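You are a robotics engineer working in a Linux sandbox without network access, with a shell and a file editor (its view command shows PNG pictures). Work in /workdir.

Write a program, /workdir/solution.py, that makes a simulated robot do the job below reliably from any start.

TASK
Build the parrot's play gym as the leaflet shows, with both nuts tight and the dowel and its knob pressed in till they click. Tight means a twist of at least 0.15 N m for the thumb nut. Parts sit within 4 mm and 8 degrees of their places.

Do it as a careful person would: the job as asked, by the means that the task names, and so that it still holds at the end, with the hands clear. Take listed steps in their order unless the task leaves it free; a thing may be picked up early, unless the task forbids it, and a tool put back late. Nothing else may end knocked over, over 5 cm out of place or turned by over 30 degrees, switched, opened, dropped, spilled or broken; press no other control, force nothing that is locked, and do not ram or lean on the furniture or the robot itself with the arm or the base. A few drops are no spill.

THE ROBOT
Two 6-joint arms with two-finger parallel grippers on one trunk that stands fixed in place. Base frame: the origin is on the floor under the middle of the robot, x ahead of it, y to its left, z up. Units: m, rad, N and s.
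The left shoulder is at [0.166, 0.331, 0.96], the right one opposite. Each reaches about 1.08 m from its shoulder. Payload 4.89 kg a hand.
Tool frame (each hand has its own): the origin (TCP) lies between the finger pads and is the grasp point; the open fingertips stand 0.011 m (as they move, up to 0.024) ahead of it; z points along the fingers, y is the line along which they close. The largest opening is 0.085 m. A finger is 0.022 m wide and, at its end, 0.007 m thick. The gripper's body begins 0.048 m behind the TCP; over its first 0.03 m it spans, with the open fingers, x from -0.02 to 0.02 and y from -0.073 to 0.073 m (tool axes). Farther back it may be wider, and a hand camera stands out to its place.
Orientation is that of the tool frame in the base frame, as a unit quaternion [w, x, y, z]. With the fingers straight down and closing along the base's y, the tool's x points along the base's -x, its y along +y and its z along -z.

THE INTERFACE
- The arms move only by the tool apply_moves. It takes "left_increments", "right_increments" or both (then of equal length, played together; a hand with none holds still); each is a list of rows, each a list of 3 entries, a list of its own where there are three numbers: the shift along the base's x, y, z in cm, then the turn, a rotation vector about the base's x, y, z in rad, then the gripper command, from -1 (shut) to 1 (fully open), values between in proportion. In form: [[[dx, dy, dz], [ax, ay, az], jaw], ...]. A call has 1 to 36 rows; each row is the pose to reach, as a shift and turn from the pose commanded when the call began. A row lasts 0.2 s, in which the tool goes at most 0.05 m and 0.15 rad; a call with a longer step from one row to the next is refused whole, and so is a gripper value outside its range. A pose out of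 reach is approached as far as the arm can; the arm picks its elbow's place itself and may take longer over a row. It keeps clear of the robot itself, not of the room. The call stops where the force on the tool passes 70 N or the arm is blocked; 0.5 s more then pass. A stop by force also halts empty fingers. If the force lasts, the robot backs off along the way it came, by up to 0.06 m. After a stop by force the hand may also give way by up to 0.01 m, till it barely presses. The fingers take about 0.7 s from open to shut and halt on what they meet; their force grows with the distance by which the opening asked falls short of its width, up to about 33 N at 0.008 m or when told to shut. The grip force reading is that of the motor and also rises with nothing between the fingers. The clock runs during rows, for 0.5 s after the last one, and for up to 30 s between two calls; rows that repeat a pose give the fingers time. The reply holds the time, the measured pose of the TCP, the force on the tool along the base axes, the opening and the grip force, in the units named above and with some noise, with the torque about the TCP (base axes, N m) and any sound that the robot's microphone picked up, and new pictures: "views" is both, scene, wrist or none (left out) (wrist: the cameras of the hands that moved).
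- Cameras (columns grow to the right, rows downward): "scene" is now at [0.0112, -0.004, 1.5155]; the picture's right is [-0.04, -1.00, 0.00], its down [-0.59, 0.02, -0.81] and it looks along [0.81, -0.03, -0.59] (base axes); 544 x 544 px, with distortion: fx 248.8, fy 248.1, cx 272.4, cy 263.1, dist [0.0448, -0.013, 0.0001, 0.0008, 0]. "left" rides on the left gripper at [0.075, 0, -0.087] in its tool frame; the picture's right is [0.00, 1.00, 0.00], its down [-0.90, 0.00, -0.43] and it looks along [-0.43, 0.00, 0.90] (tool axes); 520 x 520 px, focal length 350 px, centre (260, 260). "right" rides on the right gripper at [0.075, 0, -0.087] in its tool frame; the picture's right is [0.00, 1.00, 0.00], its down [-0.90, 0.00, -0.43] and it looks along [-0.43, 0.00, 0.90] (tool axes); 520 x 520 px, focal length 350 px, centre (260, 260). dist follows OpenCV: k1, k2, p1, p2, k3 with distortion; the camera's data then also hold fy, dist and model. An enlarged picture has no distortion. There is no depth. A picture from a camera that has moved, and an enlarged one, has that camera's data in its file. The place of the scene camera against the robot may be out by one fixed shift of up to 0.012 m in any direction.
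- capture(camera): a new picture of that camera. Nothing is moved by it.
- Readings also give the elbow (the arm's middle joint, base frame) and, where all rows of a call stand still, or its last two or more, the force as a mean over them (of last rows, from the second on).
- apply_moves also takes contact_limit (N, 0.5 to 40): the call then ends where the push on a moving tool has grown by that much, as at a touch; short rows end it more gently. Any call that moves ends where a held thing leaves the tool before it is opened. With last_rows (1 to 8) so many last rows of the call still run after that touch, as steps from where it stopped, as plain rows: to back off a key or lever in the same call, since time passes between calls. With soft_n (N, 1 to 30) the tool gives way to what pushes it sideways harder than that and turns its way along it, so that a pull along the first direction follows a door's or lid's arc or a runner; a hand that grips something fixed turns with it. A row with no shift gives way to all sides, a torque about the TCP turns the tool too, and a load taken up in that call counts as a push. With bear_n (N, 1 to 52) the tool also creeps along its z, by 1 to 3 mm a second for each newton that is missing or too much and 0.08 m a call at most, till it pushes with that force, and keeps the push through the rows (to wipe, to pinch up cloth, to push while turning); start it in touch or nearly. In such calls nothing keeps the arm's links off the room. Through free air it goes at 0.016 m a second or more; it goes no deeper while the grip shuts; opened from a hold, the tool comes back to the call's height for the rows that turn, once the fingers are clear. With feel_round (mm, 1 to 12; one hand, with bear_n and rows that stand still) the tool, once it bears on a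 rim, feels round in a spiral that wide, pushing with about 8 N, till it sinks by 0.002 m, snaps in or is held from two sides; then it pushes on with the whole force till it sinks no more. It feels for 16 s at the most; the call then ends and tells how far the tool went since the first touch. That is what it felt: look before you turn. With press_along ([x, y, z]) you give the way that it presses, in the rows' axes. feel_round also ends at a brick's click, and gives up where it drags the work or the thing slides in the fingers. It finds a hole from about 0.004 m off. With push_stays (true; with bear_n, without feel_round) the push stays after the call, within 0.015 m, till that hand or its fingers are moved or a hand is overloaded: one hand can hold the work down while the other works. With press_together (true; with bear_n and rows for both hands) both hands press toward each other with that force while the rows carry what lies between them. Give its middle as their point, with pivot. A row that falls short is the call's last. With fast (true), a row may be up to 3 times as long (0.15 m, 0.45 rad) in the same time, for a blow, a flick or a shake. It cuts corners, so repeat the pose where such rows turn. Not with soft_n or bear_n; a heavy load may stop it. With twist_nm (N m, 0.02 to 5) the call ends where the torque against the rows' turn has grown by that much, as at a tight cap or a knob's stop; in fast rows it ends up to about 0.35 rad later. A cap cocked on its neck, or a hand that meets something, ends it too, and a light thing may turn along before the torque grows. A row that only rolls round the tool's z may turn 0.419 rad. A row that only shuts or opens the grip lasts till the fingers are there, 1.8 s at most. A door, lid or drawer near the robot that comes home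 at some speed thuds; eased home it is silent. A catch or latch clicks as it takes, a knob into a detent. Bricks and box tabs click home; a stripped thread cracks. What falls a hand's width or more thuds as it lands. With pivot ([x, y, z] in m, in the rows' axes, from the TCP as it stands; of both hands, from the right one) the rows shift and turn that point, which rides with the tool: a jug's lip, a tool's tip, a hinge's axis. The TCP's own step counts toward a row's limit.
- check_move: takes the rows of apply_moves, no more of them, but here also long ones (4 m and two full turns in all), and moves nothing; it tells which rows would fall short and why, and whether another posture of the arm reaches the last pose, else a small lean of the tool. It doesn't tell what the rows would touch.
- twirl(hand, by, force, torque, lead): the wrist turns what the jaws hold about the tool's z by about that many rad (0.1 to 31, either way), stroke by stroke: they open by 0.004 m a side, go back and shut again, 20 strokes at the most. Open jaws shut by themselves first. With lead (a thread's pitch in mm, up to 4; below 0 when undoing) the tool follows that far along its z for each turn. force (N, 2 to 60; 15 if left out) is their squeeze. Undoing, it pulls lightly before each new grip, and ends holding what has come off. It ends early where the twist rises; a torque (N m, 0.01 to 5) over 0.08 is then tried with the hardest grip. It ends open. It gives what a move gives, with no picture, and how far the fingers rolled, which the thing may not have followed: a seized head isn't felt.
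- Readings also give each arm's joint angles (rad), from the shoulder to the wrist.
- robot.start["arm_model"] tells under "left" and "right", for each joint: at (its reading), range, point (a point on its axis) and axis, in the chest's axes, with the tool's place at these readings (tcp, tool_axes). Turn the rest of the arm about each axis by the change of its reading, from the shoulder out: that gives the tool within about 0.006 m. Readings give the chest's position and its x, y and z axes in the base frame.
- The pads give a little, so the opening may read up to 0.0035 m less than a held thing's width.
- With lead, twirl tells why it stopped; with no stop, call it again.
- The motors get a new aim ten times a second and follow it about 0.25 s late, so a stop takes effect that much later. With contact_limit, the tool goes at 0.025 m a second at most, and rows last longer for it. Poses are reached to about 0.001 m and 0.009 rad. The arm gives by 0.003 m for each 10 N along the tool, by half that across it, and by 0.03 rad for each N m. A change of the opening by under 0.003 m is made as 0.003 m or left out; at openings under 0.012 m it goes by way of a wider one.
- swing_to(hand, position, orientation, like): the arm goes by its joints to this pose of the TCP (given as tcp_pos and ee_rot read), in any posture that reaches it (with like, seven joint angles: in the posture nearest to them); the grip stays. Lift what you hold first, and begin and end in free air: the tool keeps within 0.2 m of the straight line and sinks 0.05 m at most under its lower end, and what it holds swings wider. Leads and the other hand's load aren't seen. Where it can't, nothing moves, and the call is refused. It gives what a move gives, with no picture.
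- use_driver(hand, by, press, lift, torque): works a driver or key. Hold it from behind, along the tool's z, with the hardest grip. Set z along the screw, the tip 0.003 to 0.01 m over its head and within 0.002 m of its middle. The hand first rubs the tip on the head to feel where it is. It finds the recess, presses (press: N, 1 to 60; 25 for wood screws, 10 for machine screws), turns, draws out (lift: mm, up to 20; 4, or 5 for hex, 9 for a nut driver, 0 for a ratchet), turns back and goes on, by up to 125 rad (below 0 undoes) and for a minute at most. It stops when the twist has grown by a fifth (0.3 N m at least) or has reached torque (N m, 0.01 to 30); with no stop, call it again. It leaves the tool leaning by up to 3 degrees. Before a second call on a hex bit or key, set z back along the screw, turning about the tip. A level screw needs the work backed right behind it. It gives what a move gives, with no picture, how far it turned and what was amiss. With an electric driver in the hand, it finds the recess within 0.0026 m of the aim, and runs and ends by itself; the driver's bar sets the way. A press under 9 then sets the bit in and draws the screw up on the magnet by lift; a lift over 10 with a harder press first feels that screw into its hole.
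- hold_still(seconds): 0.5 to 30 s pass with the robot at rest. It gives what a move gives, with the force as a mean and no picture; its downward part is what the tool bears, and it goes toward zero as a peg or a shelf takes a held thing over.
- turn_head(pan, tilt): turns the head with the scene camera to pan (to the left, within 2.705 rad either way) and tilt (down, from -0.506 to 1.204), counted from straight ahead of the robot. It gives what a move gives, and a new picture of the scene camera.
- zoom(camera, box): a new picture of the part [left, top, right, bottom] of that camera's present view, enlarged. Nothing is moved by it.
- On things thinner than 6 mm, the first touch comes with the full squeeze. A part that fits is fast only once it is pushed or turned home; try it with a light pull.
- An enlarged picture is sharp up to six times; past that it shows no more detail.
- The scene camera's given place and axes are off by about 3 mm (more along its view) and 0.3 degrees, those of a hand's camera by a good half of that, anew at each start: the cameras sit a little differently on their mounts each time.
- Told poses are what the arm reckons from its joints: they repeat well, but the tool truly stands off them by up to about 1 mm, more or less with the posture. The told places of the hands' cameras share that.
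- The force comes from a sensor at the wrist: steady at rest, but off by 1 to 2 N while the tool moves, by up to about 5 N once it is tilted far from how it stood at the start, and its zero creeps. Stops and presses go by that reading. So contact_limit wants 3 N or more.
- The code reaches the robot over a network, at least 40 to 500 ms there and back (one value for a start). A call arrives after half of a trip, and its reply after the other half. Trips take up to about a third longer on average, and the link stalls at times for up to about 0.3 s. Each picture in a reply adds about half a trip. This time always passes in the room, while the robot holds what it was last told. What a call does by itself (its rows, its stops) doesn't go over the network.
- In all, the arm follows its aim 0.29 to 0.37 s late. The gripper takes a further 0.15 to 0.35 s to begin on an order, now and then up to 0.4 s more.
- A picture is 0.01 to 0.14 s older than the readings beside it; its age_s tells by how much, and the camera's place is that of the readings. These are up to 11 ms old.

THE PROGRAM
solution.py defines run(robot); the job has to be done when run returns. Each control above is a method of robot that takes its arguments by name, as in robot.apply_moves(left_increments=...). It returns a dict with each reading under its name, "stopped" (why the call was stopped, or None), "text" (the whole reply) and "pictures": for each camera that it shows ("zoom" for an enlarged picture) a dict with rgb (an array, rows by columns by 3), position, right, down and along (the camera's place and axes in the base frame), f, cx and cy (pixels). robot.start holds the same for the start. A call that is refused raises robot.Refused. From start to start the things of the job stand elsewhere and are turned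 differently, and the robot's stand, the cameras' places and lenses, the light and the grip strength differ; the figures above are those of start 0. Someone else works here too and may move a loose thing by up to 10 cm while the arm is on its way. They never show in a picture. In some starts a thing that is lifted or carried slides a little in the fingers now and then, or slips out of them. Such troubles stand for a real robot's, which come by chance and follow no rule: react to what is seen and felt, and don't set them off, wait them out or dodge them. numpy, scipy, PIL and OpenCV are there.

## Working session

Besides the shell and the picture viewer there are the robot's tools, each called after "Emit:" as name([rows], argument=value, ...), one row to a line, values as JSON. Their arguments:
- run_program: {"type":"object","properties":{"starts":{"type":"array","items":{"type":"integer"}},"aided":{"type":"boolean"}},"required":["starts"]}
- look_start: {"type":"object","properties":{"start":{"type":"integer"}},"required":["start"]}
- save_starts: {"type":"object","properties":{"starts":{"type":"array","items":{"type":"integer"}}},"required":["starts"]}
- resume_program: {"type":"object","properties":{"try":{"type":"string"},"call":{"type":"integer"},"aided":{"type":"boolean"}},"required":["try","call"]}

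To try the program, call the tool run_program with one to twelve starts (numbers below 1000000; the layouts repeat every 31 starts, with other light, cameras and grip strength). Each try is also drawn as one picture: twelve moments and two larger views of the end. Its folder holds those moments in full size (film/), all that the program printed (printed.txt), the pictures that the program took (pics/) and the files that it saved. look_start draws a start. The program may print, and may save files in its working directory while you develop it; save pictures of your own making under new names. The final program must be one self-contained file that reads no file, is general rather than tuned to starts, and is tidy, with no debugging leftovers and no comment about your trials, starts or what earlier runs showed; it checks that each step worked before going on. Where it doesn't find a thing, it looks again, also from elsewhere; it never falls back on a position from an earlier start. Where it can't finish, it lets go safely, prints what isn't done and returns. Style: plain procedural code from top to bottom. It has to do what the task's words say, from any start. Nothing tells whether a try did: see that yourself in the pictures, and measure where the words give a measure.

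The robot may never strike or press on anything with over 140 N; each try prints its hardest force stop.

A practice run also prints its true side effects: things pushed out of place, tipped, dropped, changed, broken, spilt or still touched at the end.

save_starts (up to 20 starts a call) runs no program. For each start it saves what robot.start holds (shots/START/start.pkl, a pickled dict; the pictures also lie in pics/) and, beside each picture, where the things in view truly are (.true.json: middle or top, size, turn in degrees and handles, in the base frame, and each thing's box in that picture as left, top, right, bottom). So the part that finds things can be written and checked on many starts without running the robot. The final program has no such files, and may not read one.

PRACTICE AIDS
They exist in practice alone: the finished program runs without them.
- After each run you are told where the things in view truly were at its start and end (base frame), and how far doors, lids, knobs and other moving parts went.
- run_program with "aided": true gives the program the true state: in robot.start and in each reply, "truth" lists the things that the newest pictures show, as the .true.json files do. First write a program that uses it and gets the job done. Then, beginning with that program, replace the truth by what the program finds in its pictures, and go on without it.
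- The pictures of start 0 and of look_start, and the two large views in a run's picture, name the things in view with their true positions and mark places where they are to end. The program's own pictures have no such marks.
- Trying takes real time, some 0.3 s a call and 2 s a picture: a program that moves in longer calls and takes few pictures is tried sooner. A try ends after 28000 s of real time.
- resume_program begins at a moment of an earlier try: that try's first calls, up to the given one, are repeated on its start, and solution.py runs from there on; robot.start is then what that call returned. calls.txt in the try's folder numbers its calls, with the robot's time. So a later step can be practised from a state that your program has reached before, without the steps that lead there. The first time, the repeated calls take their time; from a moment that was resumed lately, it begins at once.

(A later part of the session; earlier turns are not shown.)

```bash
cd /workdir && cat runs/011_start0/trace.txt
```

```text
[1 2s]   extra {"left joints allow a turn about the tool's z of": [2.269, -3.665]}
[2 6s]   extra {"right joints allow a turn about the tool's z of": [3.665, -2.269]}
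[4 8s]   extra {'1.21 times; it has an f, cx and cy of its own': ''}
[5 8s]   extra {'5.55 times; it has an f, cx and cy of its own': ''}
[6 8s]   extra {'4.82 times; it has an f, cx and cy of its own': ''}
[7 19s]   extra {"right joints allow a turn about the tool's z of": [4.189, -1.745]}
[8 19s]   extra {'taken': ''}
[9 23s]   extra {"right joints allow a turn about the tool's z of": [2.618, -3.316]}
[10 23s]   extra {'taken': ''}
[11 28s]   extra {"right joints allow a turn about the tool's z of": [1.047, -5.061]}
[12 28s]   extra {'taken': ''}
[13 34s]   extra {"right joints allow a turn about the tool's z of": [3.491, -2.443]}
[14 34s]   extra {'taken': ''}
[15 40s]   extra {"right joints allow a turn about the tool's z of": [3.665, -2.269]}
[16 44s]   extra {"left joints allow a turn about the tool's z of": [1.745, -4.189]}
[17 44s]   extra {'taken': ''}
[18 48s]   extra {"left joints allow a turn about the tool's z of": [3.316, -2.618]}
[19 48s]   extra {'taken': ''}
[20 53s]   extra {"left joints allow a turn about the tool's z of": [4.887, -1.047]}
[21 53s]   extra {'taken': ''}
[22 59s]   extra {"left joints allow a turn about the tool's z of": [2.443, -3.491]}
[23 59s]   extra {'taken': ''}
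[24 64s]   extra {"left joints allow a turn about the tool's z of": [2.269, -3.665]}
[25 64s]   extra {'1.22 times; it has an f, cx and cy of its own': ''}
[26 64s]   extra {'3.95 times; it has an f, cx and cy of its own': ''}
[27 64s]   extra {'4.16 times; it has an f, cx and cy of its own': ''}
[28 64s]   extra {'3.68 times; it has an f, cx and cy of its own': ''}
[28 64s] == checkpoint right post
[28 64s] plan right post left c2.6 t40 a-4 undr s0.541 -> t40 a0 undr s0.781  grip [-16.   0.  69.] (0s)
[29 77s]   extra {"left joints allow a turn about the tool's z of": [2.618, -3.316]}
[30 77s]   extra {'taken': ''}
[30 77s]  sight right post True d(-1.0 -0.3 0.0 | 0.0 0.0 0.0)
[31 79s]   extra {'left_mean force': [1.3, 1.71, 0.5], 'right_mean force': [-0.02, 0.03, 0.14], "left joints allow a turn about the tool's z of": [2.618, -3.316]}
[32 82s]   extra {"left joints allow a turn about the tool's z of": [2.618, -3.316]}
[33 84s]   extra {'left_mean force': [0.1, 1.2, 0.78], 'right_mean force': [-0.04, 0.0, 0.14], "left joints allow a turn about the tool's z of": [2.618, -3.316]}
[34 86s]   extra {"left joints allow a turn about the tool's z of": [2.618, -3.316]}
[34 86s]  take True F[ 1.1  2.  -0.6] T[-0.26  0.15 -0.18] o22.1
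[35 92s]   extra {"left joints allow a turn about the tool's z of": [3.316, -2.618]}
[36 92s]   extra {'taken': ''}
[36 92s]  in hand 0.71 d(-3.4 -1.0 -5.6 | -0.6 7.3 0.1)
[36 92s]  base True d(0.2 0.0 0.0 | 0.0 0.0 -0.1)
[37 93s]   extra {"left joints allow a turn about the tool's z of": [3.316, -2.618]}
[38 93s]   extra {'taken': ''}
[38 93s]  in hand 0.83 d(6.3 0.7 -13.1 | 0.5 -3.2 0.0)
[38 93s]  base True d(5.1 0.0 0.0 | 0.0 0.0 0.6)
[39 96s]   extra {"left joints allow a turn about the tool's z of": [3.316, -2.618]}
[40 96s]   extra {'taken': ''}
[40 96s]  in hand 0.82 d(-2.6 -0.4 2.1 | -0.1 1.4 0.1)
[40 96s]  base True d(-3.6 -0.2 0.0 | 0.0 0.0 0.1)
[41 97s]   extra {"left joints allow a turn about the tool's z of": [3.316, -2.618]}
[42 97s]   extra {'taken': ''}
[42 97s]  in hand 0.89 d(0.6 -0.4 0.0 | -0.0 -0.0 0.0)
[42 97s]  base True d(-0.0 -0.1 0.0 | 0.0 0.0 0.1)
[43 101s]   extra {"left joints allow a turn about the tool's z of": [3.316, -2.618], 'stopped in row 13 (left hand)': "the force on the tool changed by as much as was asked; the commanded pose now lies on the row's line, as far along as the tool got"}
[43 101s]  lower short 7.5 dF [ 1.3  0.  -0.1] stopped
[44 103s]   extra {'left_mean force': [1.64, 2.3, 0.34], 'right_mean force': [-0.26, 0.18, 0.11], "left joints allow a turn about the tool's z of": [3.316, -2.618]}
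[45 105s]   extra {"left joints allow a turn about the tool's z of": [3.316, -2.618]}
[45 105s] == checkpoint left post
[45 105s] plan left post left c1.3 t20 a-4 undr s0.701 -> t20 a1 undr s0.748  grip [ -2.   0. 145.] (0s)
[46 111s]   extra {"left joints allow a turn about the tool's z of": [2.618, -3.316]}
[47 111s]   extra {'taken': ''}
[47 111s]  sight left post True d(-0.9 0.2 0.0 | 0.0 0.0 0.7)
[48 114s]   extra {'left_mean force': [0.98, 1.46, 0.88], 'right_mean force': [-0.37, 0.04, -0.02], "left joints allow a turn about the tool's z of": [2.618, -3.316]}
[49 118s]   extra {"left joints allow a turn about the tool's z of": [2.618, -3.316]}
[50 119s]   extra {'left_mean force': [0.62, 1.44, 1.02], 'right_mean force': [-0.32, 0.02, -0.06], "left joints allow a turn about the tool's z of": [2.618, -3.316]}
[51 122s]   extra {"left joints allow a turn about the tool's z of": [2.618, -3.316]}
[51 122s]  take True F[ 0.7  1.4 -0.5] T[-0.23  0.13 -0.05] o22.1
[52 126s]   extra {"left joints allow a turn about the tool's z of": [3.142, -2.967]}
[53 126s]   extra {'taken': ''}
[53 126s]  in hand 0.89 d(0.0 -0.5 -0.0 | 0.0 0.0 0.0)
[53 126s]  base True d(0.2 0.2 0.0 | 0.0 0.0 0.0)
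[54 130s]   extra {"left joints allow a turn about the tool's z of": [3.142, -2.967]}
[54 130s]  lower short -1.3 dF [-0.2  0.2  1.5] -
[55 132s]   extra {'left_mean force': [0.49, 0.85, 1.26], 'right_mean force': [-0.3, 0.13, -0.15], "left joints allow a turn about the tool's z of": [3.142, -2.967]}
[56 134s]   extra {"left joints allow a turn about the tool's z of": [3.142, -2.793]}
[56 134s] == checkpoint perch
[56 134s] plan perch left c4.7 t31 a-73 undr s0.497 -> t31 a-77 undr s0.794  grip [-3. 64. 30.] (2s)
[57 140s]   extra {"left joints allow a turn about the tool's z of": [1.745, -4.363]}
[58 140s]   extra {'taken': ''}
[58 140s]  sight perch True d(-0.2 0.9 0.0 | 0.0 0.0 0.1)
[59 142s]   extra {'left_mean force': [0.49, 3.1, 0.28], 'right_mean force': [-0.28, 0.37, -0.01], "left joints allow a turn about the tool's z of": [1.745, -4.363]}
[60 145s]   extra {"left joints allow a turn about the tool's z of": [1.745, -4.189]}
[61 147s]   extra {'left_mean force': [1.39, 1.88, 0.28], 'right_mean force': [-0.28, 0.37, -0.01], "left joints allow a turn about the tool's z of": [1.745, -4.189]}
[62 149s]   extra {"left joints allow a turn about the tool's z of": [1.745, -4.189]}
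[62 149s]  take True F[ 0.1  2.5 -1. ] T[-0.29 -0.02 -0.05] o18.0
[63 153s]   extra {"left joints allow a turn about the tool's z of": [1.396, -4.538]}
[64 153s]   extra {'taken': ''}
[64 153s]  in hand 0.90 d(-0.5 -0.3 -0.1 | 0.1 0.0 0.0)
[64 153s]  base True d(0.7 1.1 0.0 | 0.0 0.0 -0.2)
[64 153s]  mate left post d(0.0 0.0 0.0 | 0.0 0.0 0.0) lean 0.00
[64 153s]  mate right post d(0.0 0.0 0.0 | 0.0 0.0 0.0) lean 0.00
[65 155s]   extra {"left joints allow a turn about the tool's z of": [1.396, -4.538]}
[66 155s]   extra {'taken': ''}
[66 155s]  in hand 0.88 d(-0.6 -0.1 -0.0 | 0.0 0.0 -0.1)
[66 155s]  base True d(-0.3 -0.5 0.0 | 0.0 0.0 0.0)
[66 155s]  mate left post d(0.0 0.0 0.0 | 0.0 0.0 0.0) lean 0.00
[66 155s]  mate right post d(0.0 0.0 0.0 | 0.0 0.0 0.0) lean 0.00
[67 160s]   extra {"left joints allow a turn about the tool's z of": [1.396, -4.538]}
[67 160s]  lower short -0.1 dF [-0.6 -0.2  3.5] -
[68 162s]   extra {'left_mean force': [1.3, 2.62, 1.39], 'right_mean force': [-0.14, 0.51, -0.04], "left joints allow a turn about the tool's z of": [1.396, -4.538]}
[69 164s]   extra {"left joints allow a turn about the tool's z of": [1.396, -4.538]}
[69 164s] == checkpoint left nut
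```

```bash
cd /workdir && wc -l src/* dev/*.py && cat src/00_head.py src/10_geometry.py src/20_parts.py src/25_kit.py
```

```text
    39 src/00_head.py
   169 src/10_geometry.py
    91 src/20_parts.py
    58 src/25_kit.py
   180 src/30_vision.py
   272 src/40_motion.py
   168 src/50_finding.py
   180 src/60_survey.py
   205 src/70_planning.py
   135 src/75_looking.py
   122 src/80_handling.py
    23 src/90_job.py
     8 dev/build.py
    16 dev/col1.py
    40 dev/col2.py
    21 dev/d1.py
    56 dev/dry.py
    24 dev/dry2.py
    34 dev/ev_survey.py
    16 dev/fing.py
     9 dev/g1.py
    15 dev/g2.py
    94 dev/geofit.py
    48 dev/geofit2.py
     9 dev/head.py
    80 dev/lib0.py
    16 dev/m1.py
    10 dev/m2.py
    16 dev/mont.py
    25 dev/rec.py
    32 dev/replay.py
     8 dev/t_steps.py
    10 dev/t_survey.py
    17 dev/tint.py
    69 dev/trace.py
     7 dev/truth.py
     9 dev/wall.py
  2331 total
"""Builds the parrot's play gym as its leaflet shows.

Every part has a shape model that is fitted to the edges in the pictures: to find it, to see how it
sits in the fingers, and to check it once it is built in. Grips and routes are chosen by reach and
by clearance from everything that has been seen.
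"""
import functools
import itertools

import cv2
import numpy as np
from scipy.spatial import ConvexHull
from scipy.spatial.transform import Rotation

MM = 0.001
FULL_OPENING = 0.085
FINGER_GAP = 0.009                   # how much wider than a part the fingers open for it
LEAST_ROOM, AMPLE_ROOM = 0.0012, 0.007
HOVER = 0.008                        # how far a part hovers over its first touch while it is lined up
LIFT_OFF = 0.02
AWKWARD = 8.0                        # the cost of a grip from which laying the part down first may pay
HANDS = ("left", "right")
CAMERAS = HANDS + ("scene",)
MAX_STRETCH = 0.806                  # shoulder to wrist; the arm is straight at 0.817
LINK_RADIUS = 0.055
TABLE_GUESS = 0.74                   # the table's height until the hands' cameras have measured it
FOUND = 0.45                         # the likeness from which a thing counts as seen
X, Y, Z = np.eye(3)
MOVES = np.eye(6)                    # shifts along x, y, z, then turns about them
FLAT_MOVES = MOVES[[0, 1, 5]]

JOB = {}                             # the robot, its newest readings and its calibration
THINGS = {}                          # what is known of each thing, by name


class Mishap(Exception):
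    """A step went wrong in a way that looking and trying again may mend."""


# ---------------------------------------------------------------- poses and solids

def in_mm(length):
    return int(round(float(length) / MM))


def unit(v):
    v = np.asarray(v, float)
    return v / np.maximum(np.linalg.norm(v, axis=-1, keepdims=True), 1e-12)


def pose(xyz=(0, 0, 0), turn=(0, 0, 0)):
    """A 4x4 pose from a place and a rotation vector."""
    T = np.eye(4)
    T[:3, :3] = Rotation.from_rotvec(turn).as_matrix()
    T[:3, 3] = xyz
    return T


def frame(x, y, z, origin):
    return np.vstack([np.c_[x, y, z, origin], [0, 0, 0, 1]])


def spin(axis, degrees):
    return pose(turn=np.radians(degrees) * np.asarray(axis, float))


def inverse(T):
    out = np.eye(4)
    out[:3, :3] = T[:3, :3].T
    out[:3, 3] = -T[:3, :3].T @ T[:3, 3]
    return out


def apply(T, points):
    return np.asarray(points, float) @ T[:3, :3].T + T[:3, 3]


def shifted(T, shift):
    return pose(shift) @ T


def turned(T, turn, about):
    """The pose T turned by a rotation vector about a point."""
    return pose(about, turn) @ pose(-np.asarray(about)) @ T


def turn_between(A, B):
    return Rotation.from_matrix(B[:3, :3] @ A[:3, :3].T).as_rotvec()


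def heading(T):
    return np.degrees(np.arctan2(T[1, 0], T[0, 0]))


def lean(T):
    return np.degrees(np.arccos(np.clip(T[2, 2], -1, 1)))


def box(x, y, z):
    return np.array(list(itertools.product(x, y, z)), float)


def lathe(profile, sides=32):
    """Corners of a round solid about z, from (radius, height) pairs."""
    a = np.arange(sides) * 2 * np.pi / sides
    return np.vstack([np.c_[r * np.cos(a), r * np.sin(a), np.full(sides, z)] for r, z in profile])


def rod_y(radius, y):
    return lathe([(radius, y[0]), (radius, y[1])])[:, [0, 2, 1]]


def slab(outline, span, order):
    """Corners of a flat outline drawn out over a span; order maps (a, b, span) to x, y, z."""
    return np.array([(a, b, c) for a, b in outline for c in span], float)[:, order]


def rounded(x, y, z, radius):
    """A box whose edges are rounded, as its core and the radius."""
    return box(*[(lo + radius, hi - radius) for lo, hi in (x, y, z)]), radius


def along(a, b, spacing):
    count = max(1, int(round(np.linalg.norm(b - a) / spacing)))
    return a + (b - a) * ((np.arange(count) + 0.5) / count)[:, None]


def mouth(outline, z, chamfer, up=1):
    """Edge samples of a hole's mouth with this outline (anticlockwise, mm) in a face at height z."""
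    rows, top = [], np.array([0, 0, up], float)
    ring = np.c_[outline, np.full(len(outline), z)]
    for a, b in zip(ring, np.roll(ring, -1, 0)):
        inward = np.cross([0, 0, 1], unit(b - a))
        slope = unit(top + inward)
        for p in along(a, b, 2.5):
            rows.append([*(p - chamfer * top), *unit(b - a), *slope, *slope, 0, 0, -1])
            rows.append([*(p - chamfer * inward), *unit(b - a), *top, *slope, 1, 0, -1])
    return rows


def circle(x, y, radius, sides=24):
    return lathe([(radius / np.cos(np.pi / sides), 0)], sides)[:, :2] + [x, y]


def oblong(x, y, dx, dy):
    return np.array([(x - dx, y - dy), (x + dx, y - dy), (x + dx, y + dy), (x - dx, y + dy)])


def depth_outside(shape, points):
    """For each point and each convex piece: how far the point lies outside (below 0: inside)."""
    return np.maximum.reduceat(points @ shape["planes"][:, :3].T + shape["planes"][:, 3],
                               shape["starts"], axis=1)


def make_shape(pieces, marks=(), spacing=2.5, mesh=5.0):
    """A shape made of convex pieces (corners in mm): its planes, edge samples and skin points."""
    planes, starts, rows, skin, corners = [], [], list(marks), [], []
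    for index, piece in enumerate(pieces):
        points, radius = piece if isinstance(piece, tuple) else (piece, 0.0)
        hull = ConvexHull(points)
        faces = hull.equations
        starts.append(sum(map(len, planes)))
        planes.append(np.unique(faces.round(5), axis=0) - [0, 0, 0, radius])
        corners.append(points + radius * np.sign(points - points.mean(0)))
        for f, triangle in enumerate(hull.simplices):
            a, b, c = corners[-1][triangle]
            steps = int(max(np.linalg.norm([b - a, c - a, c - b], axis=1)) / mesh) + 1
            i, j = np.triu_indices(steps + 1)
            skin.append(a + np.outer(i, b - a) / steps + np.outer(j - i, c - a) / steps)
            for k, g in enumerate(hull.neighbors[f]):
                bend = faces[f, :3] @ faces[g, :3]
                if g > f and bend < 0.99999:
                    a, b = points[np.delete(triangle, k)]
                    rows += [[*p, *unit(b - a), *faces[f, :3], *faces[g, :3], bend > 0.6, radius, index]
                             for p in along(a, b, spacing)]
    rows, skin = np.array(rows, float), np.vstack(skin)
    skin = skin[np.unique(np.round(skin / (0.6 * mesh)), axis=0, return_index=True)[1]]
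    shape = dict(planes=np.vstack(planes) * [1, 1, 1, MM], starts=np.array(starts),
                 corners=[c * MM for c in corners])
    owner = rows[:, 14].astype(int)
    buried = depth_outside(shape, (rows[:, :3] + rows[:, 13:14] * (rows[:, 6:9] + rows[:, 9:12])) * MM) < 0.2 * MM
    buried[np.arange(len(rows)), owner] = False
    rows = rows[~buried.any(1) | (owner < 0)]
    cloud = np.vstack(shape["corners"])
    middle, skin = (cloud.min(0) + cloud.max(0)) / 2, np.vstack([skin * MM, cloud])
    shape.update(points=rows[:, :3] * MM, tangent=rows[:, 3:6], face_a=rows[:, 6:9], face_b=rows[:, 9:12],
                 smooth=rows[:, 12] > 0, radius=rows[:, 13] * MM, owner=rows[:, 14].astype(int),
                 skin=skin, cores=np.array([c.mean(0) for c in shape["corners"]])[depth_outside(shape, skin).argmin(1)],
                 cloud=cloud, middle=middle, low=cloud.min(0), high=cloud.max(0),
                 size=np.linalg.norm(cloud - middle, axis=1).max())
    return shape


def hidden(shape, points, eye, owner=None, grow=0.0):
    """Which points the shape hides from the eye (all in the shape's own frame)."""
    normals = shape["planes"][:, :3]
    height = points @ normals.T + shape["planes"][:, 3] - grow
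    rate = (eye - points) @ normals.T
    rate[np.abs(rate) < 1e-12] = 1e-12
    cross = -height / rate
    enter = np.maximum.reduceat(np.where(rate < 0, cross, 0.0), shape["starts"], axis=1)
    leave = np.minimum.reduceat(np.where(rate > 0, cross, 1.0), shape["starts"], axis=1)
    blocked = np.maximum(enter, 0) < np.minimum(leave, 1)
    if owner is not None:
        blocked[(owner[:, None] == np.arange(blocked.shape[1])) | (owner[:, None] == -1) & (leave < 0.03)] = False
    return blocked.any(1)


# ---------------------------------------------------------------- the kit and the hand (mm)
# A part's frame has z up as it is built in, x towards the back of the gym and y to its left.

POST_HOLES = [(68, 135), (68, -135)]
LADDER_SLOTS = [(-27, 108), (-27, 42)]
DOWEL_HOLE = (-40, -38)
CUP_HOLES = [(6, -118), (-62, -118)]
BASE_TOP = 25
NOTCHES = [(-48 + 32 * k, 27 + 26 * k) for k in range(4)]
RACK_PLACES = {"right post": (-35, 68), "left post": (40, 68), "left ladder side": (0, 12),
               "right ladder side": (0, -42), "dowel": (0, -84)}
RACK_TOP = 21


def base_shape():
    arc = np.radians(np.arange(0, 91, 15))
    rim = [(sx * (84 + 16 * np.cos(a)), sy * (144 + 16 * np.sin(a))) for sx in (1, -1) for sy in (1, -1) for a in arc]
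    holes = ([oblong(x, y, 8.15, 8.15) for x, y in POST_HOLES] + [oblong(x, y, 40.25, 6.25) for x, y in LADDER_SLOTS]
             + [circle(*DOWEL_HOLE, 5.15)] + [circle(x, y, 22.5, 48) for x, y in CUP_HOLES])
    return make_shape([slab(rim, (0, BASE_TOP), [0, 1, 2])],
                      [row for hole in holes for row in mouth(hole, BASE_TOP, 1.4)], mesh=8)


def side_shape():
    pieces = [box((-40, 40), (-6, 6), (-12, 0))]
    for x, z in NOTCHES:
        pieces.append(box((x - 16, x + 16), (-6, 6), (0, z)))
        for s in (1, -1):
            tooth = [(x + s * a, z + b) for a, b in ((16, 0), (7.4, 0), (7.4, 11), (9.4, 13), (16, 13))]
            pieces.append(slab(tooth, (-6, 6), [0, 2, 1]))
    return make_shape(pieces)


def bored(piece, height):
    ring = circle(0, 0, 5.5)
    return make_shape([piece], mouth(ring, height, 1.3) + mouth(ring, 0, 1.3, -1), spacing=2)


@functools.lru_cache(maxsize=None)
def shapes():
    ends = (1, -1)
    bolt_holes = [row for s in ends for z, up in ((18, 1), (0, -1))
                  for row in mouth(circle(0, 135 * s, 3.8, 16), z, 0.05, up)]
    return {
        "base": base_shape(),
        "rack": make_shape([box((-75, 75), (-100, 100), (0, RACK_TOP))], mesh=8),
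        "post": make_shape([rounded((-11, 11), (-11, 11), (0, 150), 1.8), box((-8, 8), (-8, 8), (-16, 0)),
                            lathe([(2.9, 150), (2.9, 175), (1.9, 176)], 16)]),
        "perch": make_shape([rod_y(9, (-118, 118)) + [0, 0, 9]]
                            + [box((-12, 12), (118 * s, 152 * s), (0, 18)) for s in ends], bolt_holes),
        "nut": make_shape([lathe([(8, 0), (8, 5)]), lathe([(14, 5), (14, 16.2), (13.2, 17)])],
                          mouth(circle(0, 0, 3.3, 16), 17, 1.3) + mouth(circle(0, 0, 3.3, 16), 0, 1.3, -1)),
        "side": side_shape(),
        "rung": make_shape([rod_y(7, (-40.5, 40.5))]
                           + [rounded((-9.5, 9.5), sorted((40.5 * s, 56.5 * s)), (-9.5, 9.5), 3) for s in ends],
                           spacing=1.7),
        "dowel": make_shape([lathe([(11.2, 0), (11.2, 6)]), lathe([(5, 6), (5, 117.3), (3.5, 118.8)], 24),
                             lathe([(3.5, -14), (5, -12.5), (5, 0)], 24)]),
        "block": bored(box((-15.9, 15.9), (-15.9, 15.9), (0, 18)), 18),
        "hexagon": bored(lathe([(19.8, 0), (19.8, 18)], 6)[:, [1, 0, 2]], 18),
        "wheel": bored(lathe([(18.2, 0), (19, 0.8), (19, 15.2), (18.2, 16)], 48), 16),
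        "knob": make_shape([lathe([(12, 0), (12, 18), (9, 24), (4, 26)])], mouth(circle(0, 0, 5), 0, 1.3, -1), 2),
        "cup": make_shape([lathe([(21.4, 0), (21.9, 0.5), (21.9, 12)], 48), lathe([(21.9, 12), (25, 36)], 48)]),
    }


def reach_of_tips(opening):
    """How far (m) the fingertips stand ahead of the TCP at this opening."""
    return np.sqrt(0.0575 ** 2 - (0.037 - (FULL_OPENING - opening) / 2) ** 2) - 0.033


@functools.lru_cache(maxsize=None)
def hand_shapes(opening_mm, with_camera=True):
    """The two pads, and the rest of the hand with its camera, in the tool frame."""
    y, z = opening_mm / 2, reach_of_tips(opening_mm * MM) / MM
    pads, body = [], []
    for s in (1, -1):
        pads.append(box((-11, 11), (s * y, s * (y + 7)), (z - 37.5, z)))
        body.append(box((-9, 9), (s * (y + 7), s * (y + 13.5)), (z - 40, z - 6)))
        elbow = (60 + 0.17 * opening_mm, -66 - 0.22 * opening_mm)
        lower = slab([(y + 1, z - 38), (y + 14, z - 38), (y + 30, z - 42), (y + 34, z - 50)], (-14, 14), [2, 0, 1])
        upper = slab([(min(y + 1, 7), -78), (y + 1, z - 50), (36, -92), elbow, (elbow[0] - 8, elbow[1] - 8),
                      (y + 34, z - 50)], (-19.5, 19.5), [2, 0, 1])
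        body.append(np.vstack([lower, upper]) * [1, s, 1])
    camera = apply(spin([0, 1, 0], -25.5), box((-14, 14), (-16, 16), (-12, 12))) + [80, 0, -98]
    body += [slab([(-20, -47), (20, -47), (-41, -82), (41, -82), (-37, -101), (37, -101)], (-13, 13), [2, 0, 1]),
             lathe([(38, -100), (38, -150)], 12), box((-55, -30), (-20, 20), (-118, -83)), camera,
             slab([(36, -114), (36, -126), (72, -111), (68, -100)], (-7, 7), [0, 2, 1])]
    return make_shape(pads, spacing=50, mesh=5), make_shape(body if with_camera else body[:-2], spacing=50, mesh=10)


def kind(turns, pinches=(), lying=(), area=600, tinted=0.7):
    """What a kind of part has besides its shape.

    turns: how many turns about z leave it the same; pinches: (point, closing axis, width, extra cost);
    lying: the ways it can rest other than upright, each with the turn that repeats it;
    area: what it covers from above (mm2); tinted: the share of it that shows its colour."""
    return dict(turns=np.array([spin(Z, 360 * k / turns) for k in range(turns)]), pinches=pinches,
                rests=[(np.eye(4), 0 if turns == ROUND else 360 / turns), *lying], area=area, tinted=tinted)


def bar_pinches(places, rolls, z, width):
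    return [((0, y, z), np.array([np.cos(roll), 0, s * np.sin(roll)]), width, abs(y) / 80 + roll)
            for y in places for roll in np.radians(rolls) for s in ((1, -1) if roll else (1,))]


ROUND = 24
ON_SIDE, ON_EDGE, UPSIDE_DOWN = (spin(Y, 90), 360), (spin(Y, 90), 180), (spin(X, 180), 0)
KINDS = {
    "base": kind(1, area=64000),
    "rack": kind(1, area=30000),
    "post": kind(4, [((0, 0, z), Y, 22, z / 300) for z in (60, 80, 100, 120, 138)], [ON_SIDE], 3000),
    "perch": kind(2, bar_pinches((0, -60, 60), (0, 7, 13, 22, 32), 9, 18), [ON_SIDE], 5500),
    "nut": kind(ROUND, [((0, 0, 10), Y, 28, 0)], [UPSIDE_DOWN, ON_SIDE], tinted=0.4),
    "side": kind(1, [((x, 0, z), s * Y, 12, abs(x) / 100) for s in (1, -1)
                     for x, z in ((48, 95), (16, 70), (0, 45), (-16, 43), (32, 80))],
                 [(spin(X, 90), 360), (spin(X, -90), 360)], 1500),
    "rung": kind(2, bar_pinches((0,), (0, 7, 13), 0, 14), area=1800),
    "dowel": kind(ROUND, [((0, 0, z), Y, 10, z / 200) for z in (30, 55, 80, 105)], [(spin(Y, 93), 360)], 900),
    "block": kind(4, [((0, 0, 9), Y, 31.8, 0)], [ON_EDGE], 1000),
    "hexagon": kind(6, [((0, 0, 9), X, 34.3, 0), ((0, 0, 9), Y, 39.6, 3)], [ON_EDGE], 1000),
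    "wheel": kind(ROUND, [((0, 0, 9), Y, 38, 0)], [ON_EDGE], 1000),
    "knob": kind(ROUND, [((0, 0, 9), Y, 24, 0)], [ON_SIDE], 450),
    "cup": kind(ROUND, [((0, 0, 35), Y, 49.8, 0)], [UPSIDE_DOWN, (spin(Y, 85), 360)], 1900, 0.25),
}


def leaflet_steps():
    """The parts in the leaflet's order.

    Each has a name, kind, colour, seat over the base's top (mm), the parts that it goes onto,
    and how far (mm) it slides from the first touch to its seat."""
    posts, sides = ("left post", "right post"), ("left ladder side", "right ladder side")
    slot_x, slot_y = np.mean(LADDER_SLOTS, 0)
    stack = (("blue", "block", 6), ("orange", "wheel", 24), ("purple", "hexagon", 40), ("yellow", "wheel", 58),
             ("red", "block", 74), ("green", "knob", 105))
    return [
        *[(name, "post", "wood", (*hole, 0), (), 16) for name, hole in zip(posts[::-1], POST_HOLES[::-1])],
        ("perch", "perch", "wood", (POST_HOLES[0][0], 0, 150), posts, 26),
        *[(f"{side} nut", "nut", "white", (*hole, 168), (post,), 8) for side, hole, post in zip(HANDS, POST_HOLES, posts)],
        *[(name, "side", "wood", (*slot, 0), (), 12) for name, slot in zip(sides, LADDER_SLOTS)],
        *[(f"{colour} rung", "rung", colour, (slot_x + x, slot_y, z + 7), sides, 20)
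          for colour, (x, z) in zip(("red", "yellow", "green", "blue"), NOTCHES)],
        ("dowel", "dowel", "wood", (*DOWEL_HOLE, 0), (), 14),
        *[(f"{colour} {piece}", piece, colour, (*DOWEL_HOLE, z), ("dowel",), 119 - z) for colour, piece, z in stack],
        *[(f"{row} cup", "cup", "steel", (*hole, -6), (), 6) for row, hole in zip(("back", "front"), CUP_HOLES)],
    ]
```

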